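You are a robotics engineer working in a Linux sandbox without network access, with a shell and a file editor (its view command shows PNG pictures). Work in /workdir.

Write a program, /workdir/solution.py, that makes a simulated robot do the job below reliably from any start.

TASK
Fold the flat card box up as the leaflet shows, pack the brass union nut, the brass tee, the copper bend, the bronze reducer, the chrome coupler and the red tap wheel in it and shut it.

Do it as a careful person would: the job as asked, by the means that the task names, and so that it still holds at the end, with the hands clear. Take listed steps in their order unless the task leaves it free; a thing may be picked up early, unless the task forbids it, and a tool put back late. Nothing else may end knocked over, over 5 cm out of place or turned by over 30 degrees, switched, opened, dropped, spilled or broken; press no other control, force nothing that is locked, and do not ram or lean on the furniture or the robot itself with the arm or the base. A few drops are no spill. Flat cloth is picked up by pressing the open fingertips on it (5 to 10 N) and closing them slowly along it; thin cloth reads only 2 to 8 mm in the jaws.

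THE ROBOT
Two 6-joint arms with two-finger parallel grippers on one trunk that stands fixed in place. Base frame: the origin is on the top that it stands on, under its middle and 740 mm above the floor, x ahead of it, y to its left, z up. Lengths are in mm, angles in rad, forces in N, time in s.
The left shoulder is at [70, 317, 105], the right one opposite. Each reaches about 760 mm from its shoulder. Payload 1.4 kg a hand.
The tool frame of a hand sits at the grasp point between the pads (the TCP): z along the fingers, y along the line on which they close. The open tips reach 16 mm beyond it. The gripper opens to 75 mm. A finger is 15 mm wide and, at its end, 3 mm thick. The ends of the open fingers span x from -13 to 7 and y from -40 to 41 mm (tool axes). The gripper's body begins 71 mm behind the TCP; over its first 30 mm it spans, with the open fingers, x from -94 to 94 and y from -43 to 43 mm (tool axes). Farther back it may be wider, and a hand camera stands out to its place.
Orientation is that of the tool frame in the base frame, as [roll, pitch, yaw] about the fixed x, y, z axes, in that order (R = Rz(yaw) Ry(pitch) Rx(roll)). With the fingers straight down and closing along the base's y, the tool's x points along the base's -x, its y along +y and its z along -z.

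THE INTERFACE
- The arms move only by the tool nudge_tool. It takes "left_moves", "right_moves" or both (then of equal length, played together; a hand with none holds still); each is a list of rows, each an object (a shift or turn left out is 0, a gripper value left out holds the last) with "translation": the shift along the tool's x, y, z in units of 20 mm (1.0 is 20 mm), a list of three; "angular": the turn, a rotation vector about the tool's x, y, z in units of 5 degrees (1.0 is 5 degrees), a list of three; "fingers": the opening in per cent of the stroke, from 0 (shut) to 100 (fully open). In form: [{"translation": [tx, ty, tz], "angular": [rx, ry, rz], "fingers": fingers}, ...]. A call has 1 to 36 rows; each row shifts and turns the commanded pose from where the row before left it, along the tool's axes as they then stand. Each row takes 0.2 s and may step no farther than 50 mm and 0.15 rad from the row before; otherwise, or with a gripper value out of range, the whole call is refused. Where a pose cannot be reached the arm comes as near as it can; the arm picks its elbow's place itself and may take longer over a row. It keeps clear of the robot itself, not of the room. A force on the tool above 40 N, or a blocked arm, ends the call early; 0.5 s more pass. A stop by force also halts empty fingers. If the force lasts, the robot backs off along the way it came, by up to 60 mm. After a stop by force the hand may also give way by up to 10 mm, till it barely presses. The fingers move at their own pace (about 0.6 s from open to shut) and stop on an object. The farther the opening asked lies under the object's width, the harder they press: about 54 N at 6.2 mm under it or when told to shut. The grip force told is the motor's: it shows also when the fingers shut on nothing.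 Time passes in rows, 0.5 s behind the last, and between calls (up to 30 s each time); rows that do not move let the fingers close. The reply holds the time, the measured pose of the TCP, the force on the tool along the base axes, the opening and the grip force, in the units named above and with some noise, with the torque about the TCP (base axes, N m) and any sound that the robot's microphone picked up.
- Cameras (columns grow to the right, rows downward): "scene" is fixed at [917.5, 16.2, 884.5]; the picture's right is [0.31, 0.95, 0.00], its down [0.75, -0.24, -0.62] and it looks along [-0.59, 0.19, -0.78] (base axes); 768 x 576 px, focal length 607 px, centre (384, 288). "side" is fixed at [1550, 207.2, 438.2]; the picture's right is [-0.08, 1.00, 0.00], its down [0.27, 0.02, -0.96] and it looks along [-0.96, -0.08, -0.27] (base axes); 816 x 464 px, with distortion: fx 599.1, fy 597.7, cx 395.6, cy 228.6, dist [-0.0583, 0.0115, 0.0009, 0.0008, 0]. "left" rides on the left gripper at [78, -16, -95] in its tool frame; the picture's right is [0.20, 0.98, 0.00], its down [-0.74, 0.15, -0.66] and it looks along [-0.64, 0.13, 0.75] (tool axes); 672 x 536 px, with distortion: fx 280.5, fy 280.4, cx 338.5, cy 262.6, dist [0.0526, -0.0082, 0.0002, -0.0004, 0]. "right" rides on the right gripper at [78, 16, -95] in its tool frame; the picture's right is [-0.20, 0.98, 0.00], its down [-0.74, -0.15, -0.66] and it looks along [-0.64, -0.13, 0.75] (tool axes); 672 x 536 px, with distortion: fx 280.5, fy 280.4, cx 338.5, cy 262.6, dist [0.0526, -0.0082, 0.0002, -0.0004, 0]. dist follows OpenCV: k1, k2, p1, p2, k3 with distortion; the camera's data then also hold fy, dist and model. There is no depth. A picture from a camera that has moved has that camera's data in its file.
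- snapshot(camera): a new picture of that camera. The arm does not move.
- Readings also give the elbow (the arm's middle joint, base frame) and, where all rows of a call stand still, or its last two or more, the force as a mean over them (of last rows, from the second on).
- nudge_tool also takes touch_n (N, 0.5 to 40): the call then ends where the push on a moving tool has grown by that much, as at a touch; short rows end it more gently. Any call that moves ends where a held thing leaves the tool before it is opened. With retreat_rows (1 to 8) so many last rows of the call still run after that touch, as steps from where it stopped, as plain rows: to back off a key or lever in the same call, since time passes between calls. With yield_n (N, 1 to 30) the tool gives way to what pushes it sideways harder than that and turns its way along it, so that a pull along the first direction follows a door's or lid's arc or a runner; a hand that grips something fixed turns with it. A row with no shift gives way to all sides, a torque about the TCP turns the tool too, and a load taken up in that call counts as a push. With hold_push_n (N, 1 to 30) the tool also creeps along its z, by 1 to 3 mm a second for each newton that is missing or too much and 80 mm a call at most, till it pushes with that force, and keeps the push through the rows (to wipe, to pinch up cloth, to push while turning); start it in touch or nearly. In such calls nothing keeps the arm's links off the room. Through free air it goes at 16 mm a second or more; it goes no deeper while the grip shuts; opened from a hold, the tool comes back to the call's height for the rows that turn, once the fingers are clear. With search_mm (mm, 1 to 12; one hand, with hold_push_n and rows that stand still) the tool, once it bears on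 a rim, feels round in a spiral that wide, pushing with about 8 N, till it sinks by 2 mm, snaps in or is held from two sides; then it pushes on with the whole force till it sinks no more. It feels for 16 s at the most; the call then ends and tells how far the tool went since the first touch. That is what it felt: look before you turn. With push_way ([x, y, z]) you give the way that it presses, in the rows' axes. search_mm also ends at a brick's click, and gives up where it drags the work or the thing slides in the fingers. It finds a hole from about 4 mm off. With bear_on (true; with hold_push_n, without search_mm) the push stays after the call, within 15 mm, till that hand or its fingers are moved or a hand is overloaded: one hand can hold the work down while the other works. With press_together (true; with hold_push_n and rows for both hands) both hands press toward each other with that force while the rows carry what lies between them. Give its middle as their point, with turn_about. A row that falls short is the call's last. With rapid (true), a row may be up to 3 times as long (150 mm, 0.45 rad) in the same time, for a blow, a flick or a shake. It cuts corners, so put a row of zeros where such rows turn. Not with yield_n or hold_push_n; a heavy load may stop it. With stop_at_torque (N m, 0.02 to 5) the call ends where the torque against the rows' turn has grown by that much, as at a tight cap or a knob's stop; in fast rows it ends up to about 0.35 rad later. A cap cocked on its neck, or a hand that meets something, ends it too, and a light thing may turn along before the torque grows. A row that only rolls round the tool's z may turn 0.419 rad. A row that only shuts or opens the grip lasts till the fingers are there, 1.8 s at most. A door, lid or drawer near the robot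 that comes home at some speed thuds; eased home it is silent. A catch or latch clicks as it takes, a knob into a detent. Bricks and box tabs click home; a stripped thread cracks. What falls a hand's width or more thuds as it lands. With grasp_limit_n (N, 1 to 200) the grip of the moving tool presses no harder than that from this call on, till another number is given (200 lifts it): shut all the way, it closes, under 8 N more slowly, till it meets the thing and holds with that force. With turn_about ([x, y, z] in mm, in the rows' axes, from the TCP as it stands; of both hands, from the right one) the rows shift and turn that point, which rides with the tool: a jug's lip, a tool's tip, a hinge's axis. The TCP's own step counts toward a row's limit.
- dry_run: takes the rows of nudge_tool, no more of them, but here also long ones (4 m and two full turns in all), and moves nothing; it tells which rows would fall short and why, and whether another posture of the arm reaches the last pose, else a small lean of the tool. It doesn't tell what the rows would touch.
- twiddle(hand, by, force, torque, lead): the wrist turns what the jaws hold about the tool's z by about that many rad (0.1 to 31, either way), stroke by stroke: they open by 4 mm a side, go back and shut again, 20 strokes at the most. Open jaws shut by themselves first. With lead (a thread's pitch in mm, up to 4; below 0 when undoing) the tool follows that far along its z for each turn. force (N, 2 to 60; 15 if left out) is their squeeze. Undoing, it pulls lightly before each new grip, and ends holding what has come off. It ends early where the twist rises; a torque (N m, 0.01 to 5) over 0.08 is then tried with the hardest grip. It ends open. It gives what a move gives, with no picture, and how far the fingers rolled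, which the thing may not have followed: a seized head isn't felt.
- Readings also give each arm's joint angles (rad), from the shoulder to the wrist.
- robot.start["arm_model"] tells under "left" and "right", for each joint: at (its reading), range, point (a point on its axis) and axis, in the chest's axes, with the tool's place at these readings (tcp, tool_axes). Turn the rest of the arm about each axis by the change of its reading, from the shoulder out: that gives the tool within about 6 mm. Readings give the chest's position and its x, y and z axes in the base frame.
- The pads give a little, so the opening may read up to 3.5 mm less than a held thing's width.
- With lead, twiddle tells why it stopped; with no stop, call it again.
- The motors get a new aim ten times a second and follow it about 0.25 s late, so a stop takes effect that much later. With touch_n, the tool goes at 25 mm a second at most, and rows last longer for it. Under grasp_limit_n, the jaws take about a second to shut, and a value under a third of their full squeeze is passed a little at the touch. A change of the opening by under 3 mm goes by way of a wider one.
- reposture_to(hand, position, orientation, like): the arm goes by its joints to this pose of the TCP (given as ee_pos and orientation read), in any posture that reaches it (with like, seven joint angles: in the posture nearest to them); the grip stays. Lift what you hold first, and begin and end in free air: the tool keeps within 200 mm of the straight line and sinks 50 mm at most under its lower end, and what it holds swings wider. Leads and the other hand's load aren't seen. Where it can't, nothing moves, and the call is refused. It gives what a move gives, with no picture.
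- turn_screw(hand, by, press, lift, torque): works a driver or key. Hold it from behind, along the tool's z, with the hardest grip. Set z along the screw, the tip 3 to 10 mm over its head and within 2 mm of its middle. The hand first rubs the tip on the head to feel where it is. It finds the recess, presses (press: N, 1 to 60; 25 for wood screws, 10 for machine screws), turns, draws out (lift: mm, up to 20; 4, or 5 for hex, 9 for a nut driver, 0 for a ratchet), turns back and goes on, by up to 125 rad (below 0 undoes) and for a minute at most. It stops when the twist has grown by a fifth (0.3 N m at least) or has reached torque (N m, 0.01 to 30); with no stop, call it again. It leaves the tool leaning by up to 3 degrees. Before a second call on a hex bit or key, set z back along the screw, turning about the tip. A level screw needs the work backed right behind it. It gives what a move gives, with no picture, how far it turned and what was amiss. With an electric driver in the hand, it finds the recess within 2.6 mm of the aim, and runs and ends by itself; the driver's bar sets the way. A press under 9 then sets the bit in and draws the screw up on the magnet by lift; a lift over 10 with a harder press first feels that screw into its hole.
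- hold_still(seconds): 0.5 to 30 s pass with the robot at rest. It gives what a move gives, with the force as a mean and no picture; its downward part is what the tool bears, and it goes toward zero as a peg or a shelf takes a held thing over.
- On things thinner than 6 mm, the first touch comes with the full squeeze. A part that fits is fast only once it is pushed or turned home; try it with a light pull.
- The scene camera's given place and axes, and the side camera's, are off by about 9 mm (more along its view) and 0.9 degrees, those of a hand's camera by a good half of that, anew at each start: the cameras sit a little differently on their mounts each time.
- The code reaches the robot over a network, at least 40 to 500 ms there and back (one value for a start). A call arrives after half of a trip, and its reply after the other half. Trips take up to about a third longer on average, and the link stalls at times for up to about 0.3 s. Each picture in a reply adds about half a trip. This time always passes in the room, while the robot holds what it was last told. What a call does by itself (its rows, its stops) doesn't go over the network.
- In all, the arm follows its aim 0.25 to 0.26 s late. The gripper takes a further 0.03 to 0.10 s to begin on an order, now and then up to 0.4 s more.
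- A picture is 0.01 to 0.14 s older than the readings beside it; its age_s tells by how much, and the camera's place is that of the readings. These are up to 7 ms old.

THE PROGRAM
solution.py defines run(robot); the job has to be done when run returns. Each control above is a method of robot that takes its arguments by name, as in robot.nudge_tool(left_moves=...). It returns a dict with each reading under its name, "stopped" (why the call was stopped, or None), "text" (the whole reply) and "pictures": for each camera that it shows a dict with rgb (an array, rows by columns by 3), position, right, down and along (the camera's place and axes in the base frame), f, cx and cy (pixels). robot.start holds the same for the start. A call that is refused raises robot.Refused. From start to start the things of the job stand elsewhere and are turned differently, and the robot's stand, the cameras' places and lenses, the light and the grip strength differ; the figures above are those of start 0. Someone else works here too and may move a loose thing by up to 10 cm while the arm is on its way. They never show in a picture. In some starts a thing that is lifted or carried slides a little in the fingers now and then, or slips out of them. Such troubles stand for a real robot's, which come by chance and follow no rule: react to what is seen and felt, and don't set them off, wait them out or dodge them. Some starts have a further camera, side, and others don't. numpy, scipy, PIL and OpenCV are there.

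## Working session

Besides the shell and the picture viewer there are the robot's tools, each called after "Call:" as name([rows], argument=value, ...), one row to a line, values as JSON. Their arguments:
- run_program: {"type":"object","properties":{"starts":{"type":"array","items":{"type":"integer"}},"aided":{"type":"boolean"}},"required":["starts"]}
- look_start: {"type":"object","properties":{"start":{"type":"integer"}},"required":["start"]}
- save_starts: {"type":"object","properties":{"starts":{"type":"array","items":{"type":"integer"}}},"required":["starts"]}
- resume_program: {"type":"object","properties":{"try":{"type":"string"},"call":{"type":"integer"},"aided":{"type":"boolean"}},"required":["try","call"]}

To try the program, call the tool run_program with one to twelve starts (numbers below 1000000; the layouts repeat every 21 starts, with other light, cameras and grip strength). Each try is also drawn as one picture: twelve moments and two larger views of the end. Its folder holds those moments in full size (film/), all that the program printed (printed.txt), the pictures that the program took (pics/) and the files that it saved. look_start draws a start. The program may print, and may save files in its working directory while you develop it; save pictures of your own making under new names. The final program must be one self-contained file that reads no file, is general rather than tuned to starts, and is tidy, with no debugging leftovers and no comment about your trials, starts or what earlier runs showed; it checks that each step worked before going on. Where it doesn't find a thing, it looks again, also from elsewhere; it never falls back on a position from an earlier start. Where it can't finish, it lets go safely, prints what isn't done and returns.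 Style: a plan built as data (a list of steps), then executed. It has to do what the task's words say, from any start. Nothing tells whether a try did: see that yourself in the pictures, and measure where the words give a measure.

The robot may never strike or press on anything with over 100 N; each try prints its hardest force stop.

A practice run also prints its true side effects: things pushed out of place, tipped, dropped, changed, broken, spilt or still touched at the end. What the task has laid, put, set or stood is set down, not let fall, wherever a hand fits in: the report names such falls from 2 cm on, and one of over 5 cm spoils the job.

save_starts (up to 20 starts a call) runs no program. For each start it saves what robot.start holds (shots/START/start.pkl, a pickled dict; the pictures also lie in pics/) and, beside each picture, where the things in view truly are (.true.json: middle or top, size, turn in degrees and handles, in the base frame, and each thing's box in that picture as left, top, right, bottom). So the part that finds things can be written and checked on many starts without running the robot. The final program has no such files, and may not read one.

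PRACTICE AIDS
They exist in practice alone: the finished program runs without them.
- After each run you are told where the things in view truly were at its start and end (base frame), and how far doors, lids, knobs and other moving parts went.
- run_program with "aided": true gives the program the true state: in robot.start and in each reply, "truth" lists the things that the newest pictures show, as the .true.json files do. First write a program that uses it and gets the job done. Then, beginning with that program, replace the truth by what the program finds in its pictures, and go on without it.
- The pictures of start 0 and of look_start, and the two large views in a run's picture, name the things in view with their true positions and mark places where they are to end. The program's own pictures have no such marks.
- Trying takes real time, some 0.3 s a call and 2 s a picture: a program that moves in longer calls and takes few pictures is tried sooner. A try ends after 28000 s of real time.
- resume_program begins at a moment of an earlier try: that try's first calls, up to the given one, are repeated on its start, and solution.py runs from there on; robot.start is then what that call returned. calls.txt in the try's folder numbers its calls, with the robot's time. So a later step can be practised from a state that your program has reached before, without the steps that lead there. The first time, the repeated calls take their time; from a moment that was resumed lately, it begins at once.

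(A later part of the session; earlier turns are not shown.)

View /workdir/v/m0.png

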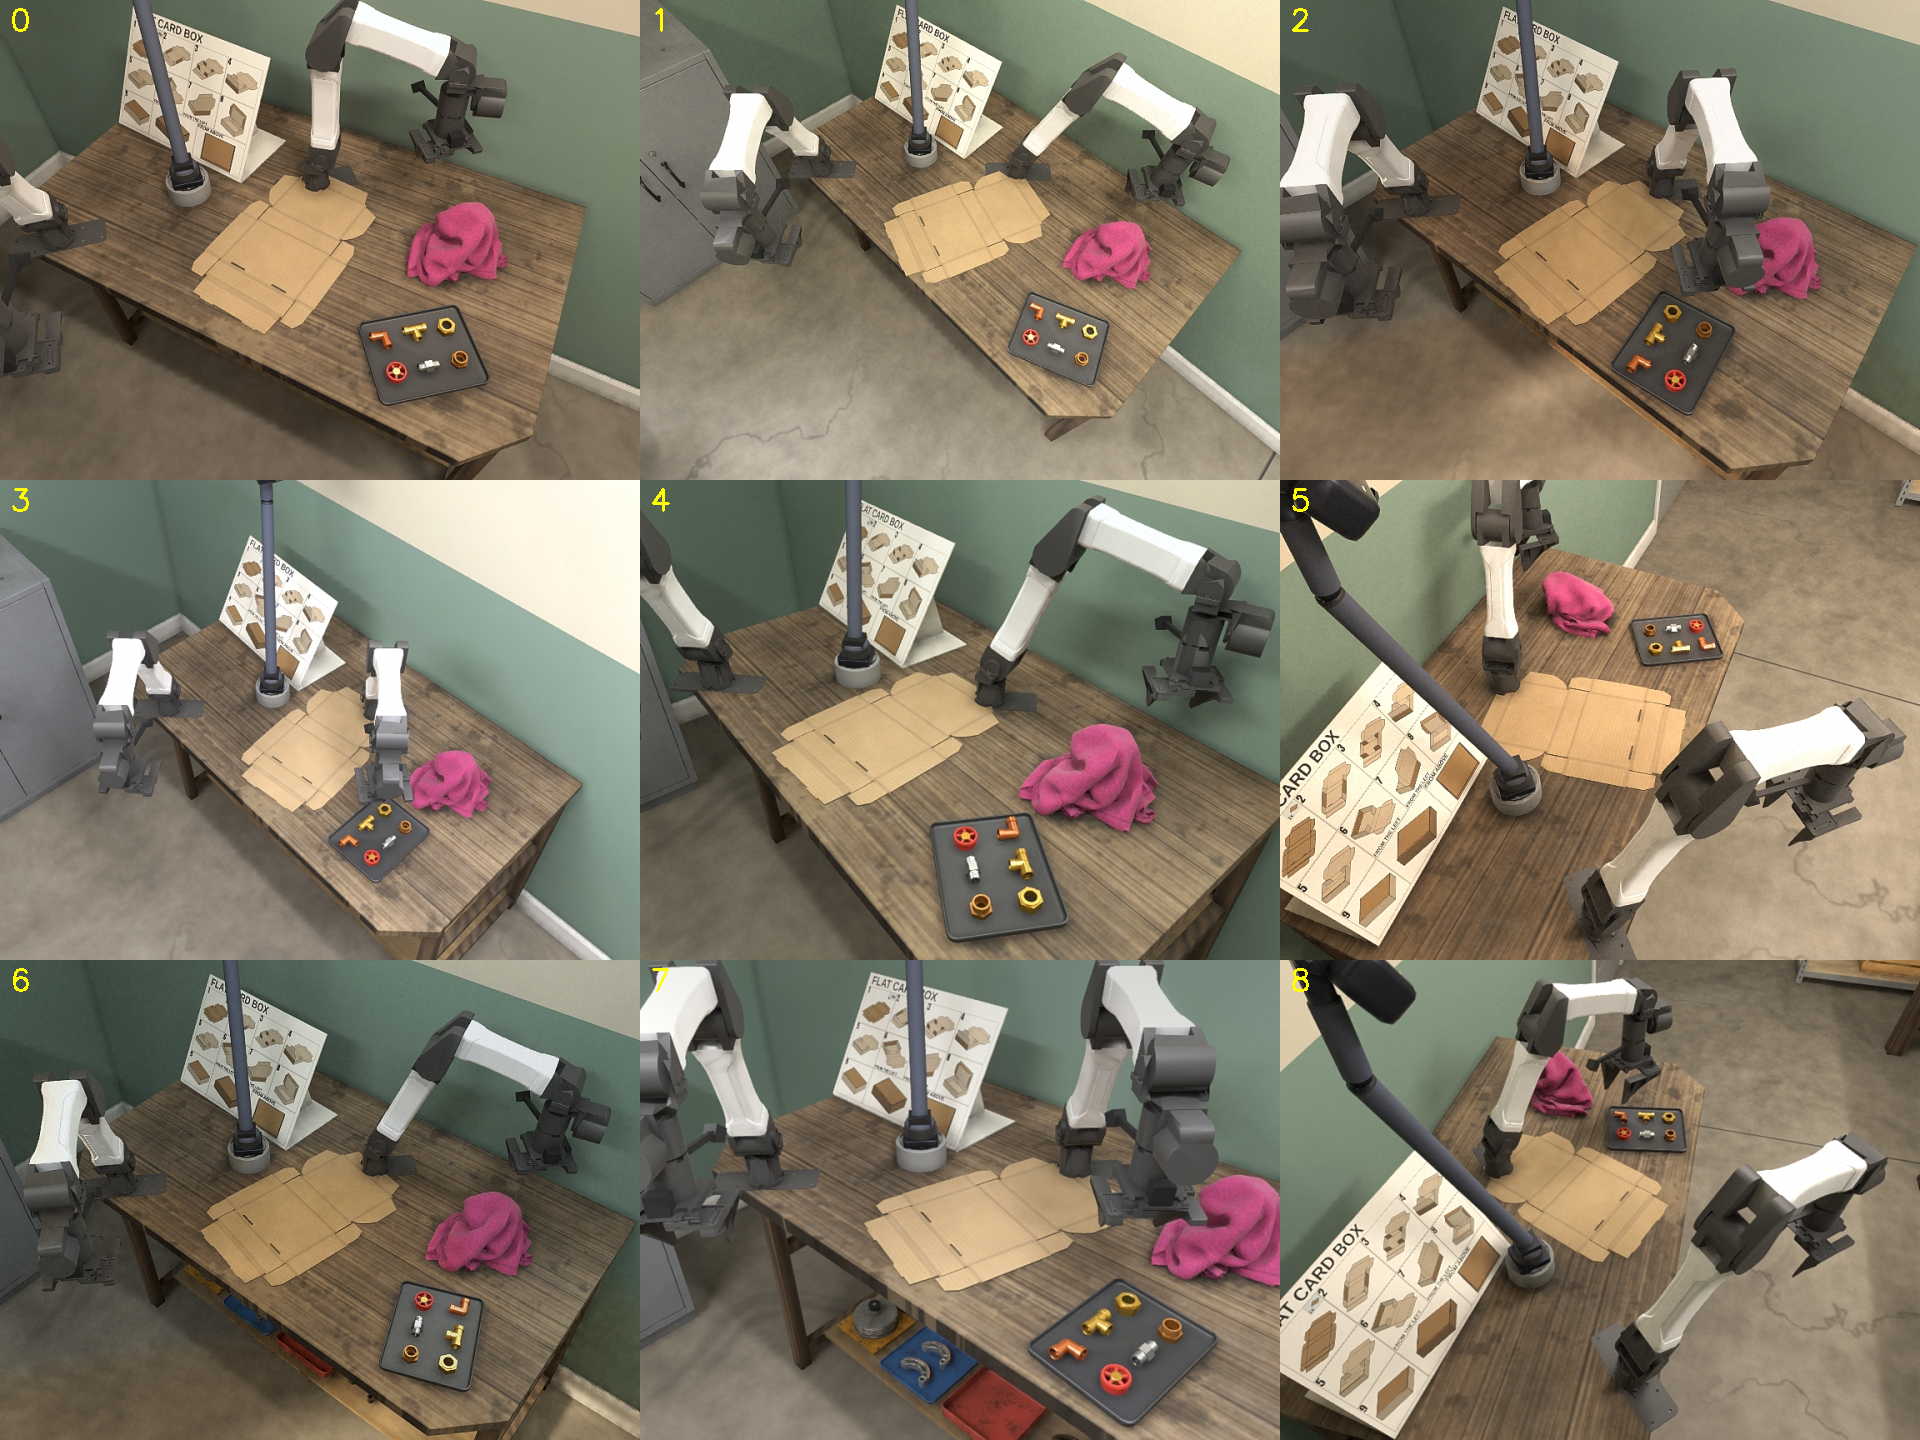

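View /workdir/v/m1.png

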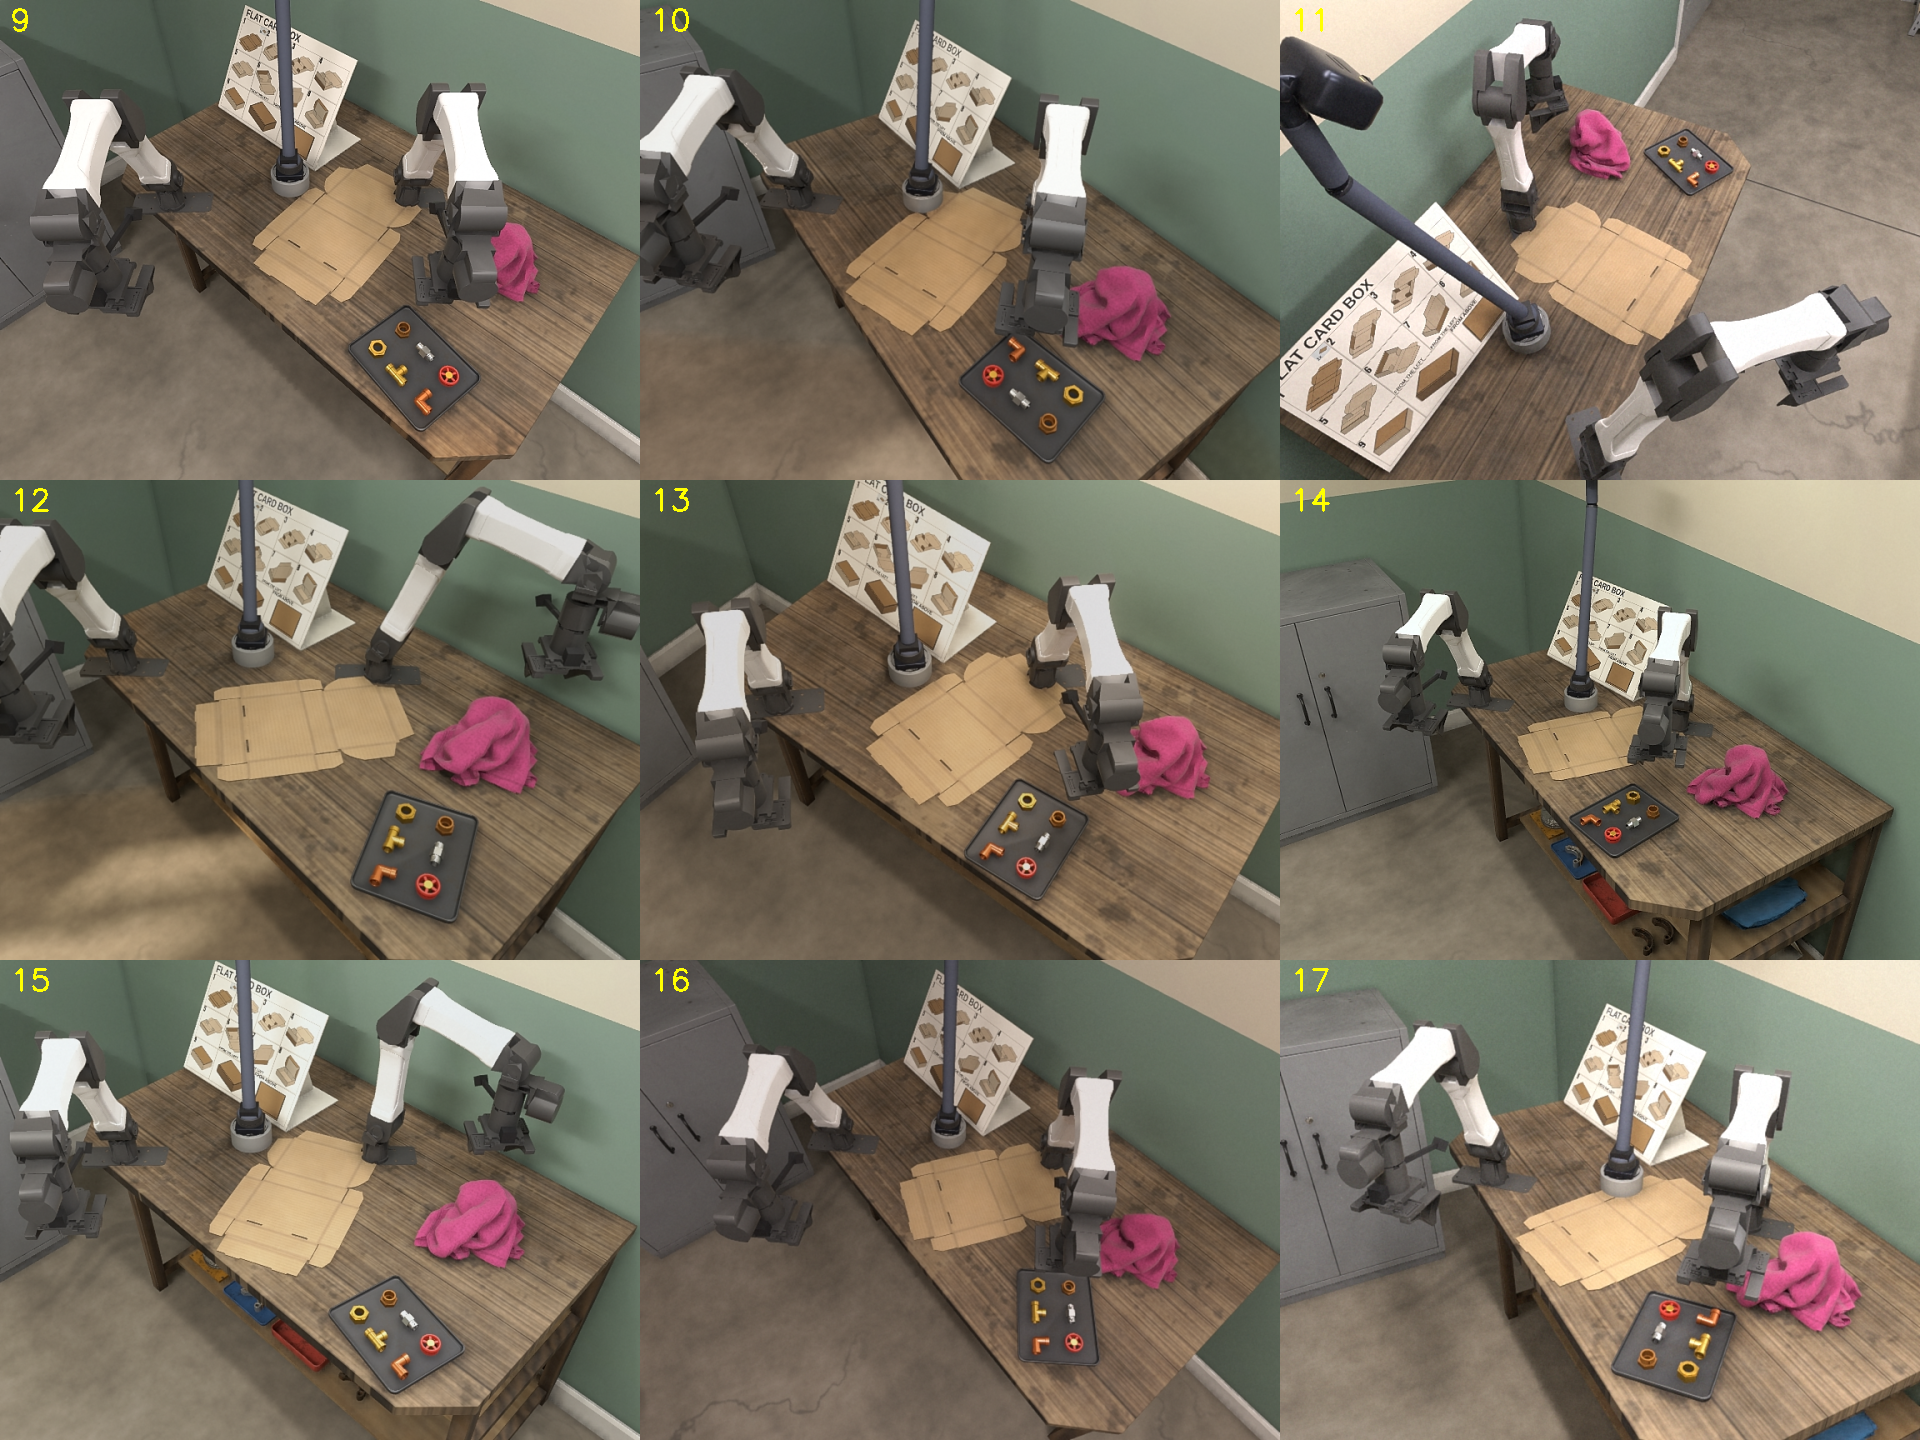

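View /workdir/v/leaf.png

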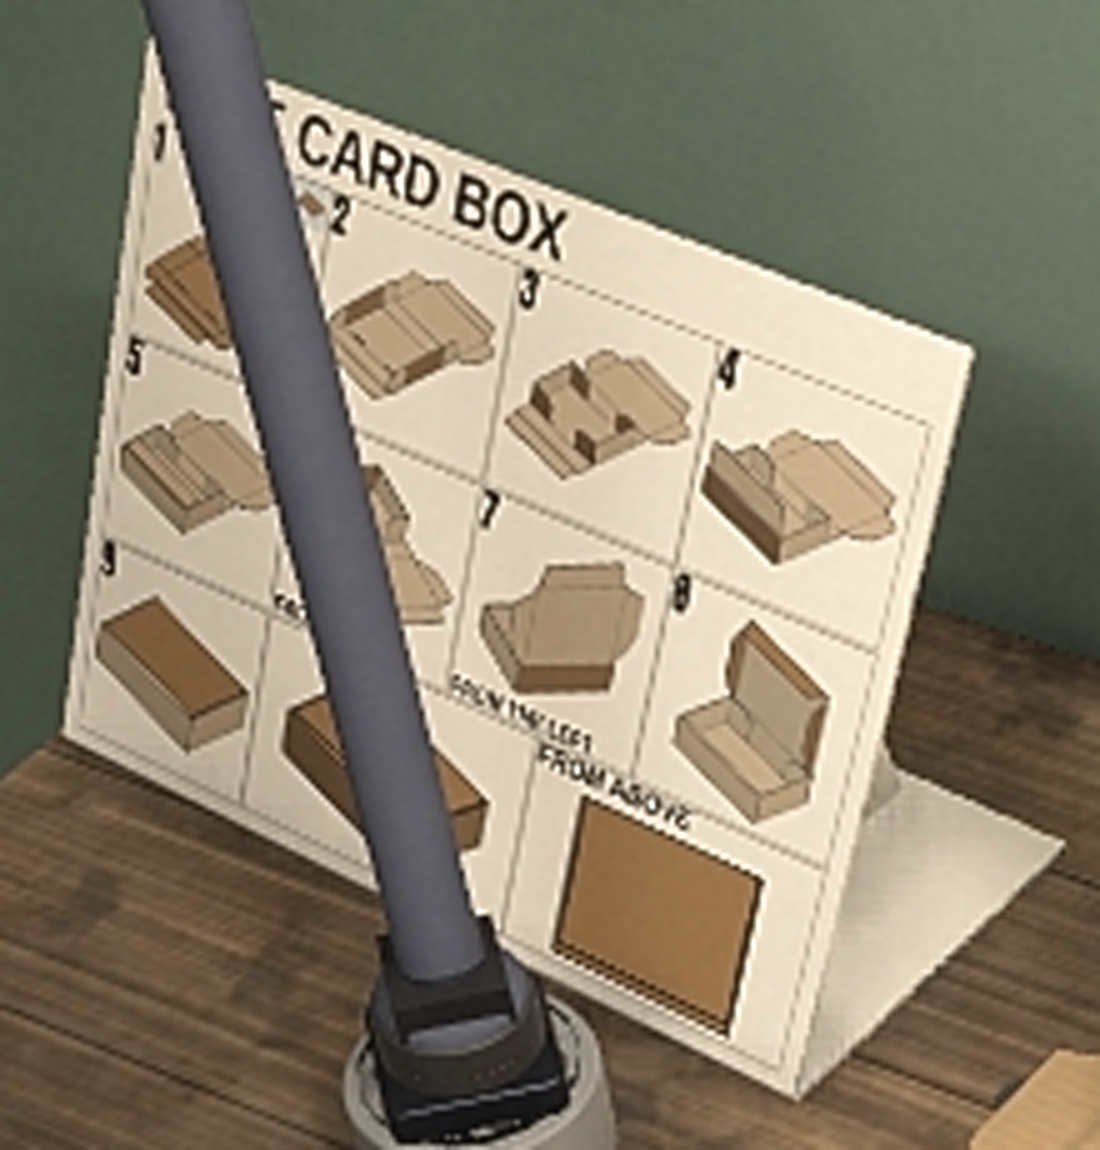

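View /workdir/v/box.png

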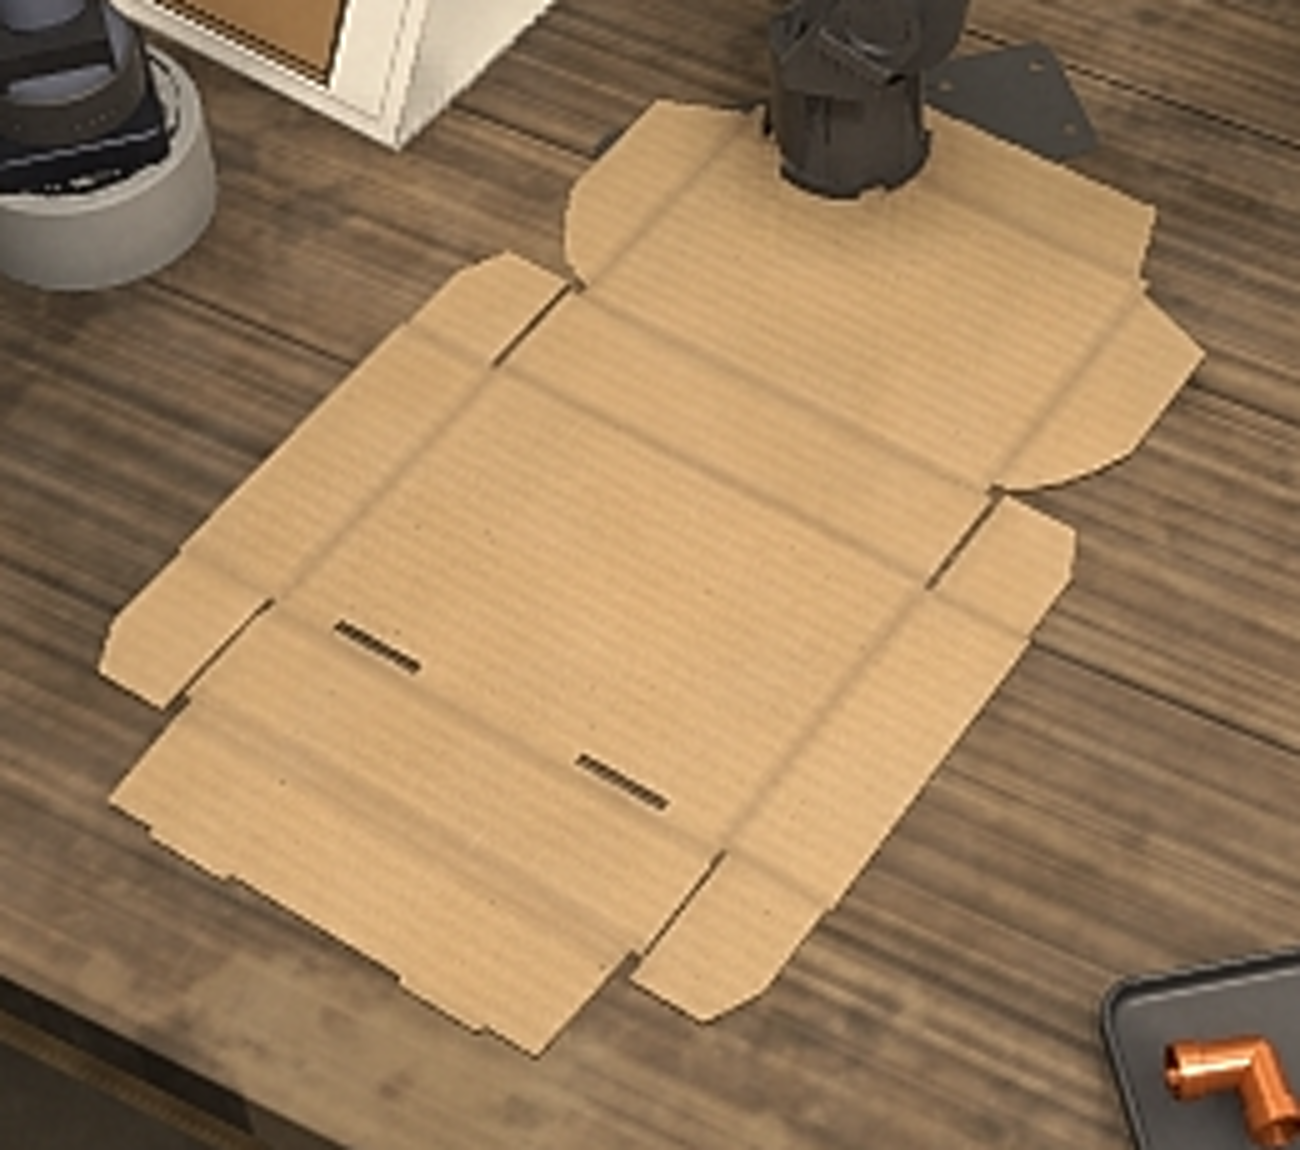

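```bash
cd /workdir; python3 -c "
import json,pickle,numpy as np
for i in range(20):
    T={}
    for c in ['scene','side','left','right']:
        try:
            for t in json.load(open(f'shots/{i}/pics/000_{c}.true.json'))['things']: T[t['name']]=t
        except FileNotFoundError: print('no',c)
    s=pickle.load(open(f'shots/{i}/start.pkl','rb'))
    b=T['flat card box']
    print(i,b['centre'],b['size'],b['yaw'],'nut',T['brass union nut']['centre'],T['brass union nut']['yaw'],'wheel',T['red tap wheel']['centre'],'shirt',T.get('pink t-shirt',{}).get('centre'),T.get('pink t-shirt',{}).get('top_z'), 'L',s['left_ee_pos'],'R',s['right_ee_pos'], s['pictures']['scene']['position'], s['pictures']['scene']['f'],s['pictures']['scene']['rgb'].shape, s['pictures']['left']['f'],s['pictures']['left']['rgb'].shape)
    if i==0: names=set(T)
    else: names|=set(T)
print(names)
"
```

```text
0 [255.0, 144.0, 2.0] [193.0, 138.0, 3.0] 40.0 nut [527.0, 415.0, 12.0] -96.0 wheel [585.0, 284.0, 13.0] shirt [361.0, 523.0, 35.0] 126.0 L [162.4, 542.0, 123.7] R [396.7, -295.4, 127.4] [917.5  16.2 884.5] 606.7 (576, 768, 3) 280.5 (536, 672, 3)
1 [272.0, 98.0, 2.0] [193.0, 138.0, 3.0] 25.0 nut [571.0, 439.0, 12.0] -113.0 wheel [588.0, 297.0, 13.0] shirt [361.0, 523.0, 35.0] 124.0 L [190.4, 626.3, 107.5] R [396.7, -295.5, 127.8] [902.6 138.8 964.8] 494.7 (576, 768, 3) 280.5 (536, 672, 3)
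2 [251.0, 76.0, 2.0] [193.0, 138.0, 3.0] 38.0 nut [429.0, 251.0, 12.0] -39.0 wheel [569.0, 228.0, 13.0] shirt [326.0, 487.0, 35.0] 128.0 L [397.6, 295.3, 121.1] R [397.1, -295.6, 124.5] [914.6  44.8 825.3] 570.1 (576, 768, 3) 280.5 (536, 672, 3)
3 [226.0, 109.0, 2.0] [193.0, 138.0, 3.0] 52.0 nut [406.0, 317.0, 12.0] -44.0 wheel [544.0, 280.0, 13.0] shirt [326.0, 487.0, 35.0] 128.0 L [396.6, 295.1, 121.0] R [396.3, -295.8, 124.6] [1329.1  161.3 1441.9] 791.3 (576, 768, 3) 280.5 (536, 672, 3)
4 [222.0, 78.0, 2.0] [193.0, 138.0, 3.0] 48.0 nut [567.0, 377.0, 12.0] -166.0 wheel [464.0, 278.0, 13.0] shirt [326.0, 487.0, 35.0] 128.0 L [186.4, 625.0, 117.9] R [397.2, -295.5, 124.2] [1038.4  302.   665.7] 667.1 (576, 768, 3) 280.5 (536, 672, 3)
5 [237.0, 87.0, 2.0] [193.0, 138.0, 3.0] 55.0 nut [442.0, 268.0, 12.0] -14.0 wheel [579.0, 307.0, 13.0] shirt [313.0, 499.0, 31.0] 89.0 L [197.7, 625.1, 127.8] R [396.7, -295.6, 124.2] [ -57.5 -564.9  931.4] 630.8 (576, 768, 3) 280.5 (536, 672, 3)
6 [213.0, 71.0, 2.0] [193.0, 138.0, 3.0] 32.0 nut [608.0, 348.0, 12.0] 157.0 wheel [466.0, 333.0, 13.0] shirt [323.0, 490.0, 33.0] 113.0 L [189.1, 627.3, 121.1] R [395.6, -295.9, 124.5] [1197.1   61.  1103.9] 791.3 (576, 768, 3) 280.5 (536, 672, 3)
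7 [224.0, 87.0, 2.0] [193.0, 138.0, 3.0] 27.0 nut [450.0, 295.0, 12.0] -51.0 wheel [582.0, 242.0, 13.0] shirt [326.0, 487.0, 35.0] 128.0 L [396.5, 295.3, 128.9] R [398.8, -295.9, 128.3] [1087.4   23.8  631.3] 737.2 (576, 768, 3) 280.5 (536, 672, 3)
8 [207.0, 99.0, 2.0] [193.0, 138.0, 3.0] 24.0 nut [535.0, 226.0, 12.0] 146.0 wheel [393.0, 237.0, 13.0] shirt [326.0, 487.0, 35.0] 128.0 L [398.5, 295.2, 113.0] R [397.0, -295.9, 124.0] [-168.6 -519.4  886.8] 573.3 (576, 768, 3) 280.5 (536, 672, 3)
9 [192.0, 91.0, 2.0] [193.0, 138.0, 3.0] 50.0 nut [486.0, 177.0, 12.0] 35.0 wheel [546.0, 305.0, 13.0] shirt [291.0, 452.0, 35.0] 128.0 L [396.6, 295.6, 121.3] R [396.5, -295.8, 124.3] [890.6  39.1 860.3] 557.4 (576, 768, 3) 280.5 (536, 672, 3)
10 [214.0, 62.0, 2.0] [193.0, 138.0, 3.0] 64.0 nut [478.0, 380.0, 12.0] -125.0 wheel [466.0, 238.0, 13.0] shirt [291.0, 452.0, 35.0] 128.0 L [396.1, 295.0, 120.8] R [396.9, -295.9, 124.3] [926.1 250.3 808.9] 591.5 (576, 768, 3) 280.5 (536, 672, 3)
11 [245.0, 71.0, 2.0] [193.0, 138.0, 3.0] 38.0 nut [503.0, 412.0, 12.0] -74.0 wheel [604.0, 311.0, 13.0] shirt [324.0, 489.0, 34.0] 118.0 L [158.5, 537.7, 131.1] R [395.9, -296.5, 125.4] [  26.5 -468.   968.8] 563.4 (576, 768, 3) 280.5 (536, 672, 3)
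12 [245.0, 79.0, 2.0] [193.0, 138.0, 3.0] 12.0 nut [471.0, 332.0, 12.0] -20.0 wheel [612.0, 356.0, 13.0] shirt [312.0, 496.0, 31.0] 94.0 L [187.1, 623.7, 122.2] R [398.3, -295.5, 124.6] [1038.   196.9  762.3] 629.2 (576, 768, 3) 280.5 (536, 672, 3)
13 [194.0, 74.0, 2.0] [193.0, 138.0, 3.0] 33.0 nut [387.0, 200.0, 12.0] -41.0 wheel [526.0, 171.0, 13.0] shirt [326.0, 487.0, 35.0] 128.0 L [396.7, 295.7, 132.8] R [393.1, -295.9, 128.0] [1030.7  -38.1 1161.7] 787.2 (576, 768, 3) 280.5 (536, 672, 3)
14 [202.0, 58.0, 2.0] [193.0, 138.0, 3.0] 33.0 nut [416.0, 238.0, 12.0] -37.0 wheel [557.0, 219.0, 13.0] shirt [326.0, 487.0, 35.0] 128.0 L [396.7, 295.6, 121.0] R [397.3, -295.5, 124.1] [1656.1  451.8 1047.6] 791.3 (576, 768, 3) 280.5 (536, 672, 3)
15 [251.0, 98.0, 2.0] [193.0, 138.0, 3.0] 67.0 nut [539.0, 238.0, 12.0] 32.0 wheel [606.0, 363.0, 13.0] shirt [320.0, 492.0, 33.0] 105.0 L [167.6, 537.1, 125.7] R [397.3, -296.0, 124.7] [1285.7  150.  1036.3] 791.3 (576, 768, 3) 280.5 (536, 672, 3)
16 [208.0, 77.0, 2.0] [193.0, 138.0, 3.0] 23.0 nut [444.0, 263.0, 12.0] 3.0 wheel [564.0, 340.0, 13.0] shirt [326.0, 487.0, 35.0] 128.0 L [394.7, 295.5, 121.0] R [396.2, -295.7, 124.9] [839.2 128.5 925.8] 502.0 (576, 768, 3) 280.5 (536, 672, 3)
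17 [188.0, 17.0, 2.0] [193.0, 138.0, 3.0] 52.0 nut [513.0, 264.0, 12.0] 176.0 wheel [384.0, 204.0, 13.0] shirt [255.0, 416.0, 35.0] 128.0 L [396.6, 295.4, 125.9] R [392.1, -295.8, 126.3] [1248.2  364.1  870. ] 791.3 (576, 768, 3) 280.5 (536, 672, 3)
18 [220.0, 119.0, 2.0] [193.0, 138.0, 3.0] 37.0 nut [555.0, 228.0, 12.0] 120.0 wheel [432.0, 301.0, 13.0] shirt [361.0, 522.0, 35.0] 128.0 L [395.5, 295.7, 121.1] R [396.6, -295.1, 124.0] [919.5 100.8 790.3] 636.8 (576, 768, 3) 280.5 (536, 672, 3)
19 [216.0, 87.0, 2.0] [193.0, 138.0, 3.0] 30.0 nut [535.0, 282.0, 12.0] 57.0 wheel [543.0, 424.0, 13.0] shirt [320.0, 493.0, 32.0] 104.0 L [189.2, 626.8, 126.5] R [396.7, -295.0, 124.3] [1261.7  -18.7 1013.1] 791.3 (576, 768, 3) 280.5 (536, 672, 3)
{'flat card box right back ear', 'flat card box front wall', 'flat card box wall top', 'flat card box lid flap', 'flat card box', 'fittings tray', 'pink t-shirt', 'flat card box inner wall', 'brass tee', 'flat card box back wall', 'bronze reducer', 'red tap wheel', 'chrome coupler', 'flat card box left front ear', 'flat card box right front ear', 'flat card box right side', 'brass union nut', 'flat card box inside', 'copper bend', 'flat card box lid', 'flat card box right lid wing', 'flat card box left side'}
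```

```bash
cd /workdir; python3 -c "
import json,pickle,numpy as np
from collections import defaultdict
D=defaultdict(list)
for i in range(20):
    T={}
    for c in ['scene','side','left','right']:
        try:
            for t in json.load(open(f'shots/{i}/pics/000_{c}.true.json'))['things']: T[t['name']]=t
        except FileNotFoundError: pass
    b=T['flat card box']; a=np.radians(b['yaw']); 
    for n,t in T.items():
        if 'pivot' in t and 'lid'==n[-3:]: a=np.arctan2(t['axis'][1],t['axis'][0])
    R=np.array([[np.cos(a),-np.sin(a),0],[np.sin(a),np.cos(a),0],[0,0,1]]); c=np.array(b['centre']);c[2]=0
    for n,t in T.items():
        if 'pivot' in t:
            D[n].append(np.r_[(np.array(t['centre'])-c)@R,(np.array(t['pivot'])-c)@R,np.array(t['axis'])@R,(np.array(t.get('handles',[c])[0])-c)@R,t['shut_open']])
np.set_printoptions(precision=1,suppress=True,linewidth=200)
for n,v in D.items(): print(n,len(v),np.mean(v,0),np.std(v,0).max())
s=pickle.load(open(f'shots/5/start.pkl','rb')); print(s['arm_model'])
"
```

```text
flat card box right lid wing 18 [108.5 181.1   2.   91.8 178.4   2.    0.   -1.    0.  120.8 191.4   2.   90.    0. ] 0.9986832829982939
flat card box lid flap 6 [ -0.2 260.2   2.    0.  241.9   2.    1.    0.    0.    0.1 271.1   2.   90.    0. ] 1.2438974858657308
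flat card box lid 6 [ -0.3 178.2   2.    0.  113.9   2.    1.    0.    0.    0.    0.    0.   90.    0. ] 0.7505314739478133
flat card box right back ear 14 [118.8  91.1   2.  119.6  65.6   2.    1.    0.    0.  114.6 110.2   2.   90.    0. ] 0.7569341668265605
flat card box inner wall 13 [  -0.1 -143.1    2.    -0.  -121.     2.    -1.    -0.     0.    -0.1 -157.3    2.    90.     0. ] 1.1006967239425383
flat card box back wall 7 [-0.1 91.6  2.  -0.1 68.9  2.   1.   0.   0.   0.   0.   0.  90.   0. ] 0.5237966728688522
flat card box left front ear 11 [-119.   -94.4    2.  -119.9  -65.9    2.    -1.    -0.     0.  -110.  -116.6    2.    90.     0. ] 0.6956772546770466
flat card box wall top 13 [   0.1 -117.7    2.     0.1 -114.3    2.    -1.    -0.     0.     0.     0.     0.    90.     0. ] 0.7914208116693254
flat card box front wall 11 [ -0.  -91.8   2.   -0.1 -69.2   2.   -1.   -0.    0.    0.    0.    0.   90.    0. ] 0.5275114514549774
flat card box right side 12 [119.2  -0.2   2.   96.5  -0.1   2.   -0.   -1.    0.    0.    0.    0.   90.    0. ] 0.8430386634783454
flat card box right front ear 15 [ 119.2  -94.4    2.   119.8  -65.8    2.    -1.    -0.     0.   114.8 -116.6    2.    90.     0. ] 0.7047943776518726
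flat card box left side 3 [-119.3    0.1    2.   -96.6    0.     2.    -0.     1.     0.     0.     0.     0.    90.     0. ] 0.5183214897781141
{'left': {'at': [-1.06291, 0.35692, 0.0, 1.38806, 1.36083, 1.56626, -1.06203], 'range': [[-2.58309, 3.01942], [-1.53589, 2.05949], [0.0, 0.0], [0.03491, 3.05433], [-1.53589, 1.53589], [0.03491, 3.10669], [-2.05949, 2.05949]], 'point': [[60.0, 300.0, -40.9], [69.7, 317.5, 0.0], [69.7, 317.5, 0.0], [114.6, 398.1, 247.4], [237.0, 618.0, 264.0], [257.5, 654.8, 191.5], [239.0, 621.4, 154.8]], 'axis': [[0.0, 0.0, -1.0], [-0.8738, 0.4863, 0.0], [0.0, 0.0, 0.0], [-0.8738, 0.4863, 0.0], [-0.8738, 0.4863, 0.0], [0.486, 0.8732, 0.0358], [-0.0213, -0.0291, 0.9993]], 'slides': [False, False, False, False, False, False, False], 'tcp': [197.8, 625.1, 23.0], 'tool_axes': [[-0.9998, -0.0006, -0.0214], [-0.0012, 0.9996, 0.0291], [0.0213, 0.0291, -0.9993]]}, 'right': {'at': [0.00803, 0.44331, 0.0, 1.28683, 1.42768, 1.56347, 0.0096], 'range': [[-2.58309, 3.01942], [-1.53589, 2.05949], [0.0, 0.0], [0.03491, 3.05433], [-1.53589, 1.53589], [0.03491, 3.10669], [-2.05949, 2.05949]], 'point': [[60.0, -300.0, -40.9], [80.0, -299.8, 0.0], [80.0, -299.8, 0.0], [193.2, -298.9, 238.5], [444.6, -296.9, 258.9], [482.9, -296.6, 184.2], [442.9, -296.6, 149.6]], 'axis': [[0.0, 0.0, 1.0], [-0.0081, 1.0, 0.0], [0.0, 0.0, 0.0], [-0.0081, 1.0, 0.0], [-0.0081, 1.0, 0.0], [-0.9998, -0.0081, 0.0162], [-0.0162, 0.0072, -0.9998]], 'slides': [False, False, False, False, False, False, False], 'tcp': [396.8, -295.6, 19.3], 'tool_axes': [[-0.9999, 0.0015, 0.0162], [0.0016, 1.0, 0.0072], [-0.0162, 0.0072, -0.9998]]}}
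```

```bash
cd /workdir
cat > solution.py <<'E'
import os, sys, time
import numpy as np
from scipy.spatial.transform import Rotation as Rot
def pose(r,h):
    return np.array(r[h+'_ee_pos']), Rot.from_euler('xyz', r[h+'_orientation'])
def run(robot):
    print(os.getcwd(), os.listdir('.'))
    print([a for a in dir(robot) if not a.startswith('_')])
    print(robot.start['truth'])
    t=time.time()
    r=robot.nudge_tool(left_moves=[{'translation':[0,0,-1]}]*5)
    print(time.time()-t, r['text'], list(r), list(r['pictures']))
    for i in range(4):
        t=time.time()
        r=robot.nudge_tool(left_moves=[{'translation':[0,0,0]}])
        print(time.time()-t, r['clock'], r['left_ee_pos'], list(r['pictures']))
    for i in range(6):
        r=robot.nudge_tool(left_moves=[{'translation':[0.1,0,0]}])
        print(r['clock'], r['left_ee_pos'], r['left_orientation'], r['left_contact_force'])
    t=time.time()
    r=robot.snapshot(camera='left')
    print(time.time()-t, r['text'], list(r), list(r['pictures']))
    r=robot.dry_run(left_moves=[{'translation':[0,-10,0]},{'translation':[-30,0,0]}])
    print(r)
    r=robot.hold_still(seconds=0.5)
    print(r['text'], list(r))
E
```

```text
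(no output)
```

Call:
run_program(starts=[0], aided=true)

```text
start 0: the program ran to its end; ended at 13 s after 14 calls; force stops 0; side effects: none; picture: runs/002_start0/film.png
truly, at the start (base frame, mm): flat card box middle [255.0, 144.0, 2.0], turned 40.0 degrees; brass union nut middle [527.0, 415.0, 12.0], turned -96.0 degrees; flat card box inside top [254.0, 145.0, 3.0], turned 40.0 degrees; brass tee middle [520.0, 353.0, 14.0], turned -96.0 degrees; copper bend middle [514.0, 283.0, 13.0], turned -96.0 degrees; bronze reducer middle [597.0, 408.0, 14.0], turned -96.0 degrees; chrome coupler middle [591.0, 346.0, 14.0], turned -96.0 degrees; red tap wheel middle [585.0, 284.0, 13.0], turned -96.0 degrees; pink t-shirt middle [361.0, 523.0, 35.0], its own corners (two of the hem, then the upper outer ends) [[415.0, 462.0, 2.0], [349.0, 503.0, 1.0], [419.0, 604.0, 1.0], [353.0, 428.0, 3.0]], the middle of its top edge [334.0, 625.0, 2.0], 17% lying open; flat card box right lid wing middle [223.0, 353.0, 2.0], turned to 0.0 degrees (shut 90.0, open 0.0); flat card box lid flap middle [89.0, 344.0, 2.0], turned to 0.0 degrees (shut 90.0, open 0.0); flat card box lid middle [141.0, 281.0, 2.0], turned to -0.0 degrees (shut 90.0, open 0.0); flat card box right back ear middle [289.0, 290.0, 2.0], turned to 0.0 degrees (shut 90.0, open 0.0); flat card box inner wall middle [346.0, 34.0, 2.0], turned to 0.0 degrees (shut 90.0, open 0.0); flat card box back wall middle [197.0, 214.0, 2.0], turned to -0.0 degrees (shut 90.0, open 0.0); flat card box left front ear middle [224.0, -5.0, 2.0], turned to -0.0 degrees (shut 90.0, open 0.0)
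truly, at the end (base frame, mm): flat card box middle [255.0, 144.0, 2.0], turned 40.0 degrees; brass union nut middle [527.0, 415.0, 12.0], turned -96.0 degrees; flat card box inside top [254.0, 145.0, 3.0], turned 40.0 degrees; brass tee middle [520.0, 353.0, 14.0], turned -96.0 degrees; copper bend middle [514.0, 283.0, 13.0], turned -96.0 degrees; bronze reducer middle [597.0, 408.0, 14.0], turned -96.0 degrees; chrome coupler middle [591.0, 346.0, 14.0], turned -96.0 degrees; red tap wheel middle [585.0, 284.0, 13.0], turned -96.0 degrees; pink t-shirt middle [361.0, 523.0, 35.0], its own corners (two of the hem, then the upper outer ends) [[415.0, 462.0, 2.0], [349.0, 503.0, 1.0], [419.0, 604.0, 1.0], [353.0, 428.0, 3.0]], the middle of its top edge [334.0, 625.0, 2.0], 17% lying open; flat card box right lid wing middle [223.0, 353.0, 2.0], turned to 0.0 degrees (shut 90.0, open 0.0); flat card box lid flap middle [89.0, 344.0, 2.0], turned to 0.0 degrees (shut 90.0, open 0.0); flat card box lid middle [141.0, 281.0, 2.0], turned to -0.0 degrees (shut 90.0, open 0.0); flat card box right back ear middle [289.0, 290.0, 2.0], turned to 0.0 degrees (shut 90.0, open 0.0); flat card box inner wall middle [346.0, 34.0, 2.0], turned to 0.0 degrees (shut 90.0, open 0.0); flat card box left front ear middle [224.0, -5.0, 2.0], turned to -0.0 degrees (shut 90.0, open 0.0); flat card box wall top middle [330.0, 53.0, 2.0], turned to -0.0 degrees (shut 90.0, open 0.0)
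truly, parts that move: flat card box right lid wing turns from 90 (shut) to 0 (open) degrees: 0 at the start, 0 to 0 on the way, 0 at the end; flat card box lid flap turns from 90 (shut) to 0 (open) degrees: 0 at the start, 0 to 0 on the way, 0 at the end; flat card box lid turns from 90 (shut) to 0 (open) degrees: -0 at the start, -0 to -0 on the way, -0 at the end; flat card box right back ear turns from 90 (shut) to 0 (open) degrees: 0 at the start, 0 to 0 on the way, 0 at the end; flat card box inner wall turns from 90 (shut) to 0 (open) degrees: 0 at the start, 0 to 0 on the way, 0 at the end; flat card box back wall turns from 90 (shut) to 0 (open) degrees: -0 at the start, -0 to -0 on the way, -0 at the end; flat card box left front ear turns from 90 (shut) to 0 (open) degrees: -0 at the start, -0 to -0 on the way, -0 at the end; flat card box wall top turns from 90 (shut) to 0 (open) degrees: -0 at the start, -0 to -0 on the way, -0 at the end
'now': 0.0, 'shut_open': [90.0, 0.0]}, {'name': 'flat card box lid flap', 'centre': [89.0, 344.0, 2.0], 'handles': [[82.0, 353.0, 2.0]], 'moves': 'turns', 'axis': [0.77, 0.64, 0.0], 'pivot': [101.0, 330.0, 2.0], 'now': 0.0, 'shut_open': [90.0, 0.0]}, {'name': 'flat card box lid', 'centre': [141.0, 281.0, 2.0], 'moves': 'turns', 'axis': [0.77, 0.64, 0.0], 'pivot': [182.0, 232.0, 2.0], 'now': -0.0, 'shut_open': [90.0, 0.0]}, {'name': 'flat card box right back ear', 'centre': [289.0, 290.0, 2.0], 'handles': [[273.0, 302.0, 2.0]], 'moves': 'turns', 'axis': [0.77, 0.64, 0.0], 'pivot': [305.0, 271.0, 2.0], 'now': 0.0, 'shut_open': [90.0, 0.0]}, {'name': 'flat card box inner wall', 'centre': [346.0, 34.0, 2.0], 'handles': [[355.0, 23.0, 2.0]], 'moves': 'turns', 'axis': [-0.77, -0.64, 0.0], 'pivot': [332.0, 51.0, 2.0], 'now': 0.0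, 'shut_open': [90.0, 0.0]}, {'name': 'flat card box left front ear', 'centre': [224.0, -5.0, 2.0], 'handles': [[245.0, -16.0, 2.0]], 'moves': 'turns', 'axis': [-0.77, -0.64, 0.0], 'pivot': [205.0, 17.0, 2.0], 'now': -0.0, 'shut_open': [90.0, 0.0]}, {'name': 'flat card box wall top', 'centre': [330.0, 53.0, 2.0], 'moves': 'turns', 'axis': [-0.77, -0.64, 0.0], 'pivot': [328.0, 56.0, 2.0], 'now': -0.0, 'shut_open': [90.0, 0.0]}], 'pictures': {}}
clock: 12.5
left_ee_pos: [152.7, 544.2, 180.8]
left_orientation: [3.126, 0.006, -3.136]
left_contact_force: [1.6, 1.4, 0.8]
left_mean force: [1.47, 0.97, 0.7]
left_ft_torque: [-0.01, -0.02, 0.03]
left_gripper_width: 74.9
left_grasp_force: 0.2
left_joint angles: [-1.058, 0.035, 0.0, 1.566, 1.524, 1.574, -1.052]
left_elbow: [73.9, 325.9, 369.0]
right_ee_pos: [396.8, -295.2, 127.3]
right_orientation: [3.133, -0.007, 3.142]
right_contact_force: [0.3, 1.2, 0.1]
right_mean force: [0.1, 0.42, 0.05]
right_ft_torque: [0.0, -0.02, -0.02]
right_gripper_width: 74.9
right_grasp_force: 0.2
right_joint angles: [0.009, 0.436, 0.0, 1.283, 1.429, 1.562, 0.007]
right_elbow: [192.0, -298.9, 344.0]
chest position: [-0.2, 0.1, 105.1]
chest axes: [[1.0, 0.0, 0.0], [0.0, 1.0, 0.0], [0.0, 0.0, 1.0]] ['stopped', 'text', 'clock', 'left_ee_pos', 'left_orientation', 'left_contact_force', 'left_mean force', 'left_ft_torque', 'left_gripper_width', 'left_grasp_force', 'left_joint angles', 'left_elbow', 'right_ee_pos', 'right_orientation', 'right_contact_force', 'right_mean force', 'right_ft_torque', 'right_gripper_width', 'right_grasp_force', 'right_joint angles', 'right_elbow', 'chest position', 'chest axes', 'truth', 'pictures']
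```

```bash
cd /workdir; ls -R runs | head -60; cut -c1-700 runs/002_start0/printed.txt | grep -v "^right_\|^chest" | head -70; cat runs/002_start0/calls.txt
```

```text
runs:
002_start0

runs/002_start0:
calls.txt
film
film.png
pics
printed.txt
solution.py

runs/002_start0/film:
00_0s.png
01_0s.png
02_5s.png
03_5s.png
04_5s.png
05_5s.png
06_11s.png
07_11s.png
08_11s.png
09_11s.png
10_13s.png
11_13s.png

runs/002_start0/pics:
000_left.json
000_left.png
000_right.json
000_right.png
000_scene.json
000_scene.png
000_side.json
000_side.png
014_left.json
014_left.png
/workdir/runs/002_start0 ['.link', 'solution.py', 'printed.txt', 'pics']
['Refused', 'start']
[{'name': 'flat card box', 'centre': [255.0, 144.0, 2.0], 'size': [193.0, 138.0, 3.0], 'yaw': 40.0, 'tilt': 0, 'foot_top_z': [0.0, 3.0]}, {'name': 'brass union nut', 'centre': [527.0, 415.0, 12.0], 'size': [36.0, 31.0, 15.0], 'yaw': -96.0, 'tilt': 0, 'foot_top_z': [4.0, 19.0]}, {'name': 'flat card box inside', 'top': [254.0, 145.0, 3.0], 'size': [166.0, 101.0], 'yaw': 40.0}, {'name': 'brass tee', 'centre': [520.0, 353.0, 14.0], 'size': [44.0, 31.0, 19.0], 'yaw': -96.0, 'tilt': 0, 'foot_top_z': [4.0, 23.0]}, {'name': 'copper bend', 'centre': [514.0, 283.0, 13.0], 'size': [36.0, 36.0, 19.0], 'yaw': -96.0, 'tilt': 6, 'foot_top_z': [1.0, 26.0]}, {'name': 'bronze reducer', 'centre': [597.0, 408.0
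1.6303887367248535 clock: 1.5
left_ee_pos: [161.9, 540.7, 181.0]
left_orientation: [3.124, 0.007, -3.138]
left_contact_force: [-1.3, -1.9, -2.0]
left_ft_torque: [0.0, -0.01, -0.02]
left_gripper_width: 74.9
left_grasp_force: 0.1
left_joint angles: [-1.025, 0.04, 0.0, 1.56, 1.522, 1.574, -1.021]
left_elbow: [76.1, 325.8, 369.1]
left hand out of reach, approached as far as the arm can: row 4 (row 4: joint 4 at its end (1 is at the shoulder); short by 22.0 mm and 0.0 rad)
left joints allow a turn about the tool's z of: [1.047, -0.873]
1.2730412483215332 2.4 [161.9, 540.8, 181.1] []
0.9381124973297119 3.3 [161.9, 540.8, 181.1] []
1.0663435459136963 4.3 [161.9, 540.9, 181.1] []
1.2910726070404053 5.2 [162.0, 540.9, 181.2] []
6.1 [161.4, 540.7, 181.2] [3.124, 0.005, -3.136] [-0.1, -1.1, -0.7]
7.0 [160.1, 541.7, 181.1] [3.124, 0.005, -3.136] [0.6, -0.5, 0.2]
7.9 [158.5, 542.1, 181.2] [3.124, 0.005, -3.135] [0.3, 0.1, 0.4]
8.9 [156.9, 543.0, 181.1] [3.124, 0.006, -3.136] [1.4, 0.4, 1.2]
9.8 [155.3, 543.2, 180.7] [3.126, 0.004, -3.136] [0.8, 0.6, 0.7]
10.7 [152.8, 544.2, 180.9] [3.126, 0.006, -3.136] [0.5, 1.7, 1.2]
2.333219051361084 taken ['stopped', 'text', 'taken', 'truth', 'pictures'] ['left']
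{'stopped': None, 'text': 'left hand would fall short: row 1, 2 (row 1: joint 4 at its end (1 is at the shoulder); short by 140.0 mm and 0.0 rad; no clear posture reaches the last pose from here)', 'left hand would fall short': 'row 1, 2 (row 1: joint 4 at its end (1 is at the shoulder); short by 140.0 mm and 0.0 rad; no clear posture reaches the last pose from here)', 'truth': [{'name': 'flat card box', 'centre': [255.0, 144.0, 2.0], 'size': [193.0, 138.0, 3.0], 'yaw': 40.0, 'tilt': 0, 'foot_top_z': [0.0, 3.0]}, {'name': 'brass union nut', 'centre': [527.0, 415.0, 12.0], 'size': [36.0, 31.0, 15.0], 'yaw': -96.0, 'tilt': 0, 'foot_top_z': [4.0, 19.0]}, {'name': 'flat card box inside', 'top': 
clock: 12.5
left_ee_pos: [152.7, 544.2, 180.8]
left_orientation: [3.126, 0.006, -3.136]
left_contact_force: [1.6, 1.4, 0.8]
left_mean force: [1.47, 0.97, 0.7]
left_ft_torque: [-0.01, -0.02, 0.03]
left_gripper_width: 74.9
left_grasp_force: 0.2
left_joint angles: [-1.058, 0.035, 0.0, 1.566, 1.524, 1.574, -1.052]
left_elbow: [73.9, 325.9, 369.0]
1 1.5 s nudge_tool
2 2.4 s nudge_tool
3 3.3 s nudge_tool
4 4.3 s nudge_tool
5 5.2 s nudge_tool
6 6.1 s nudge_tool
7 7.0 s nudge_tool
8 7.9 s nudge_tool
9 8.9 s nudge_tool
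10 9.8 s nudge_tool
11 10.7 s nudge_tool
12 10.9 s snapshot
13 11.3 s dry_run
14 12.5 s hold_still
```

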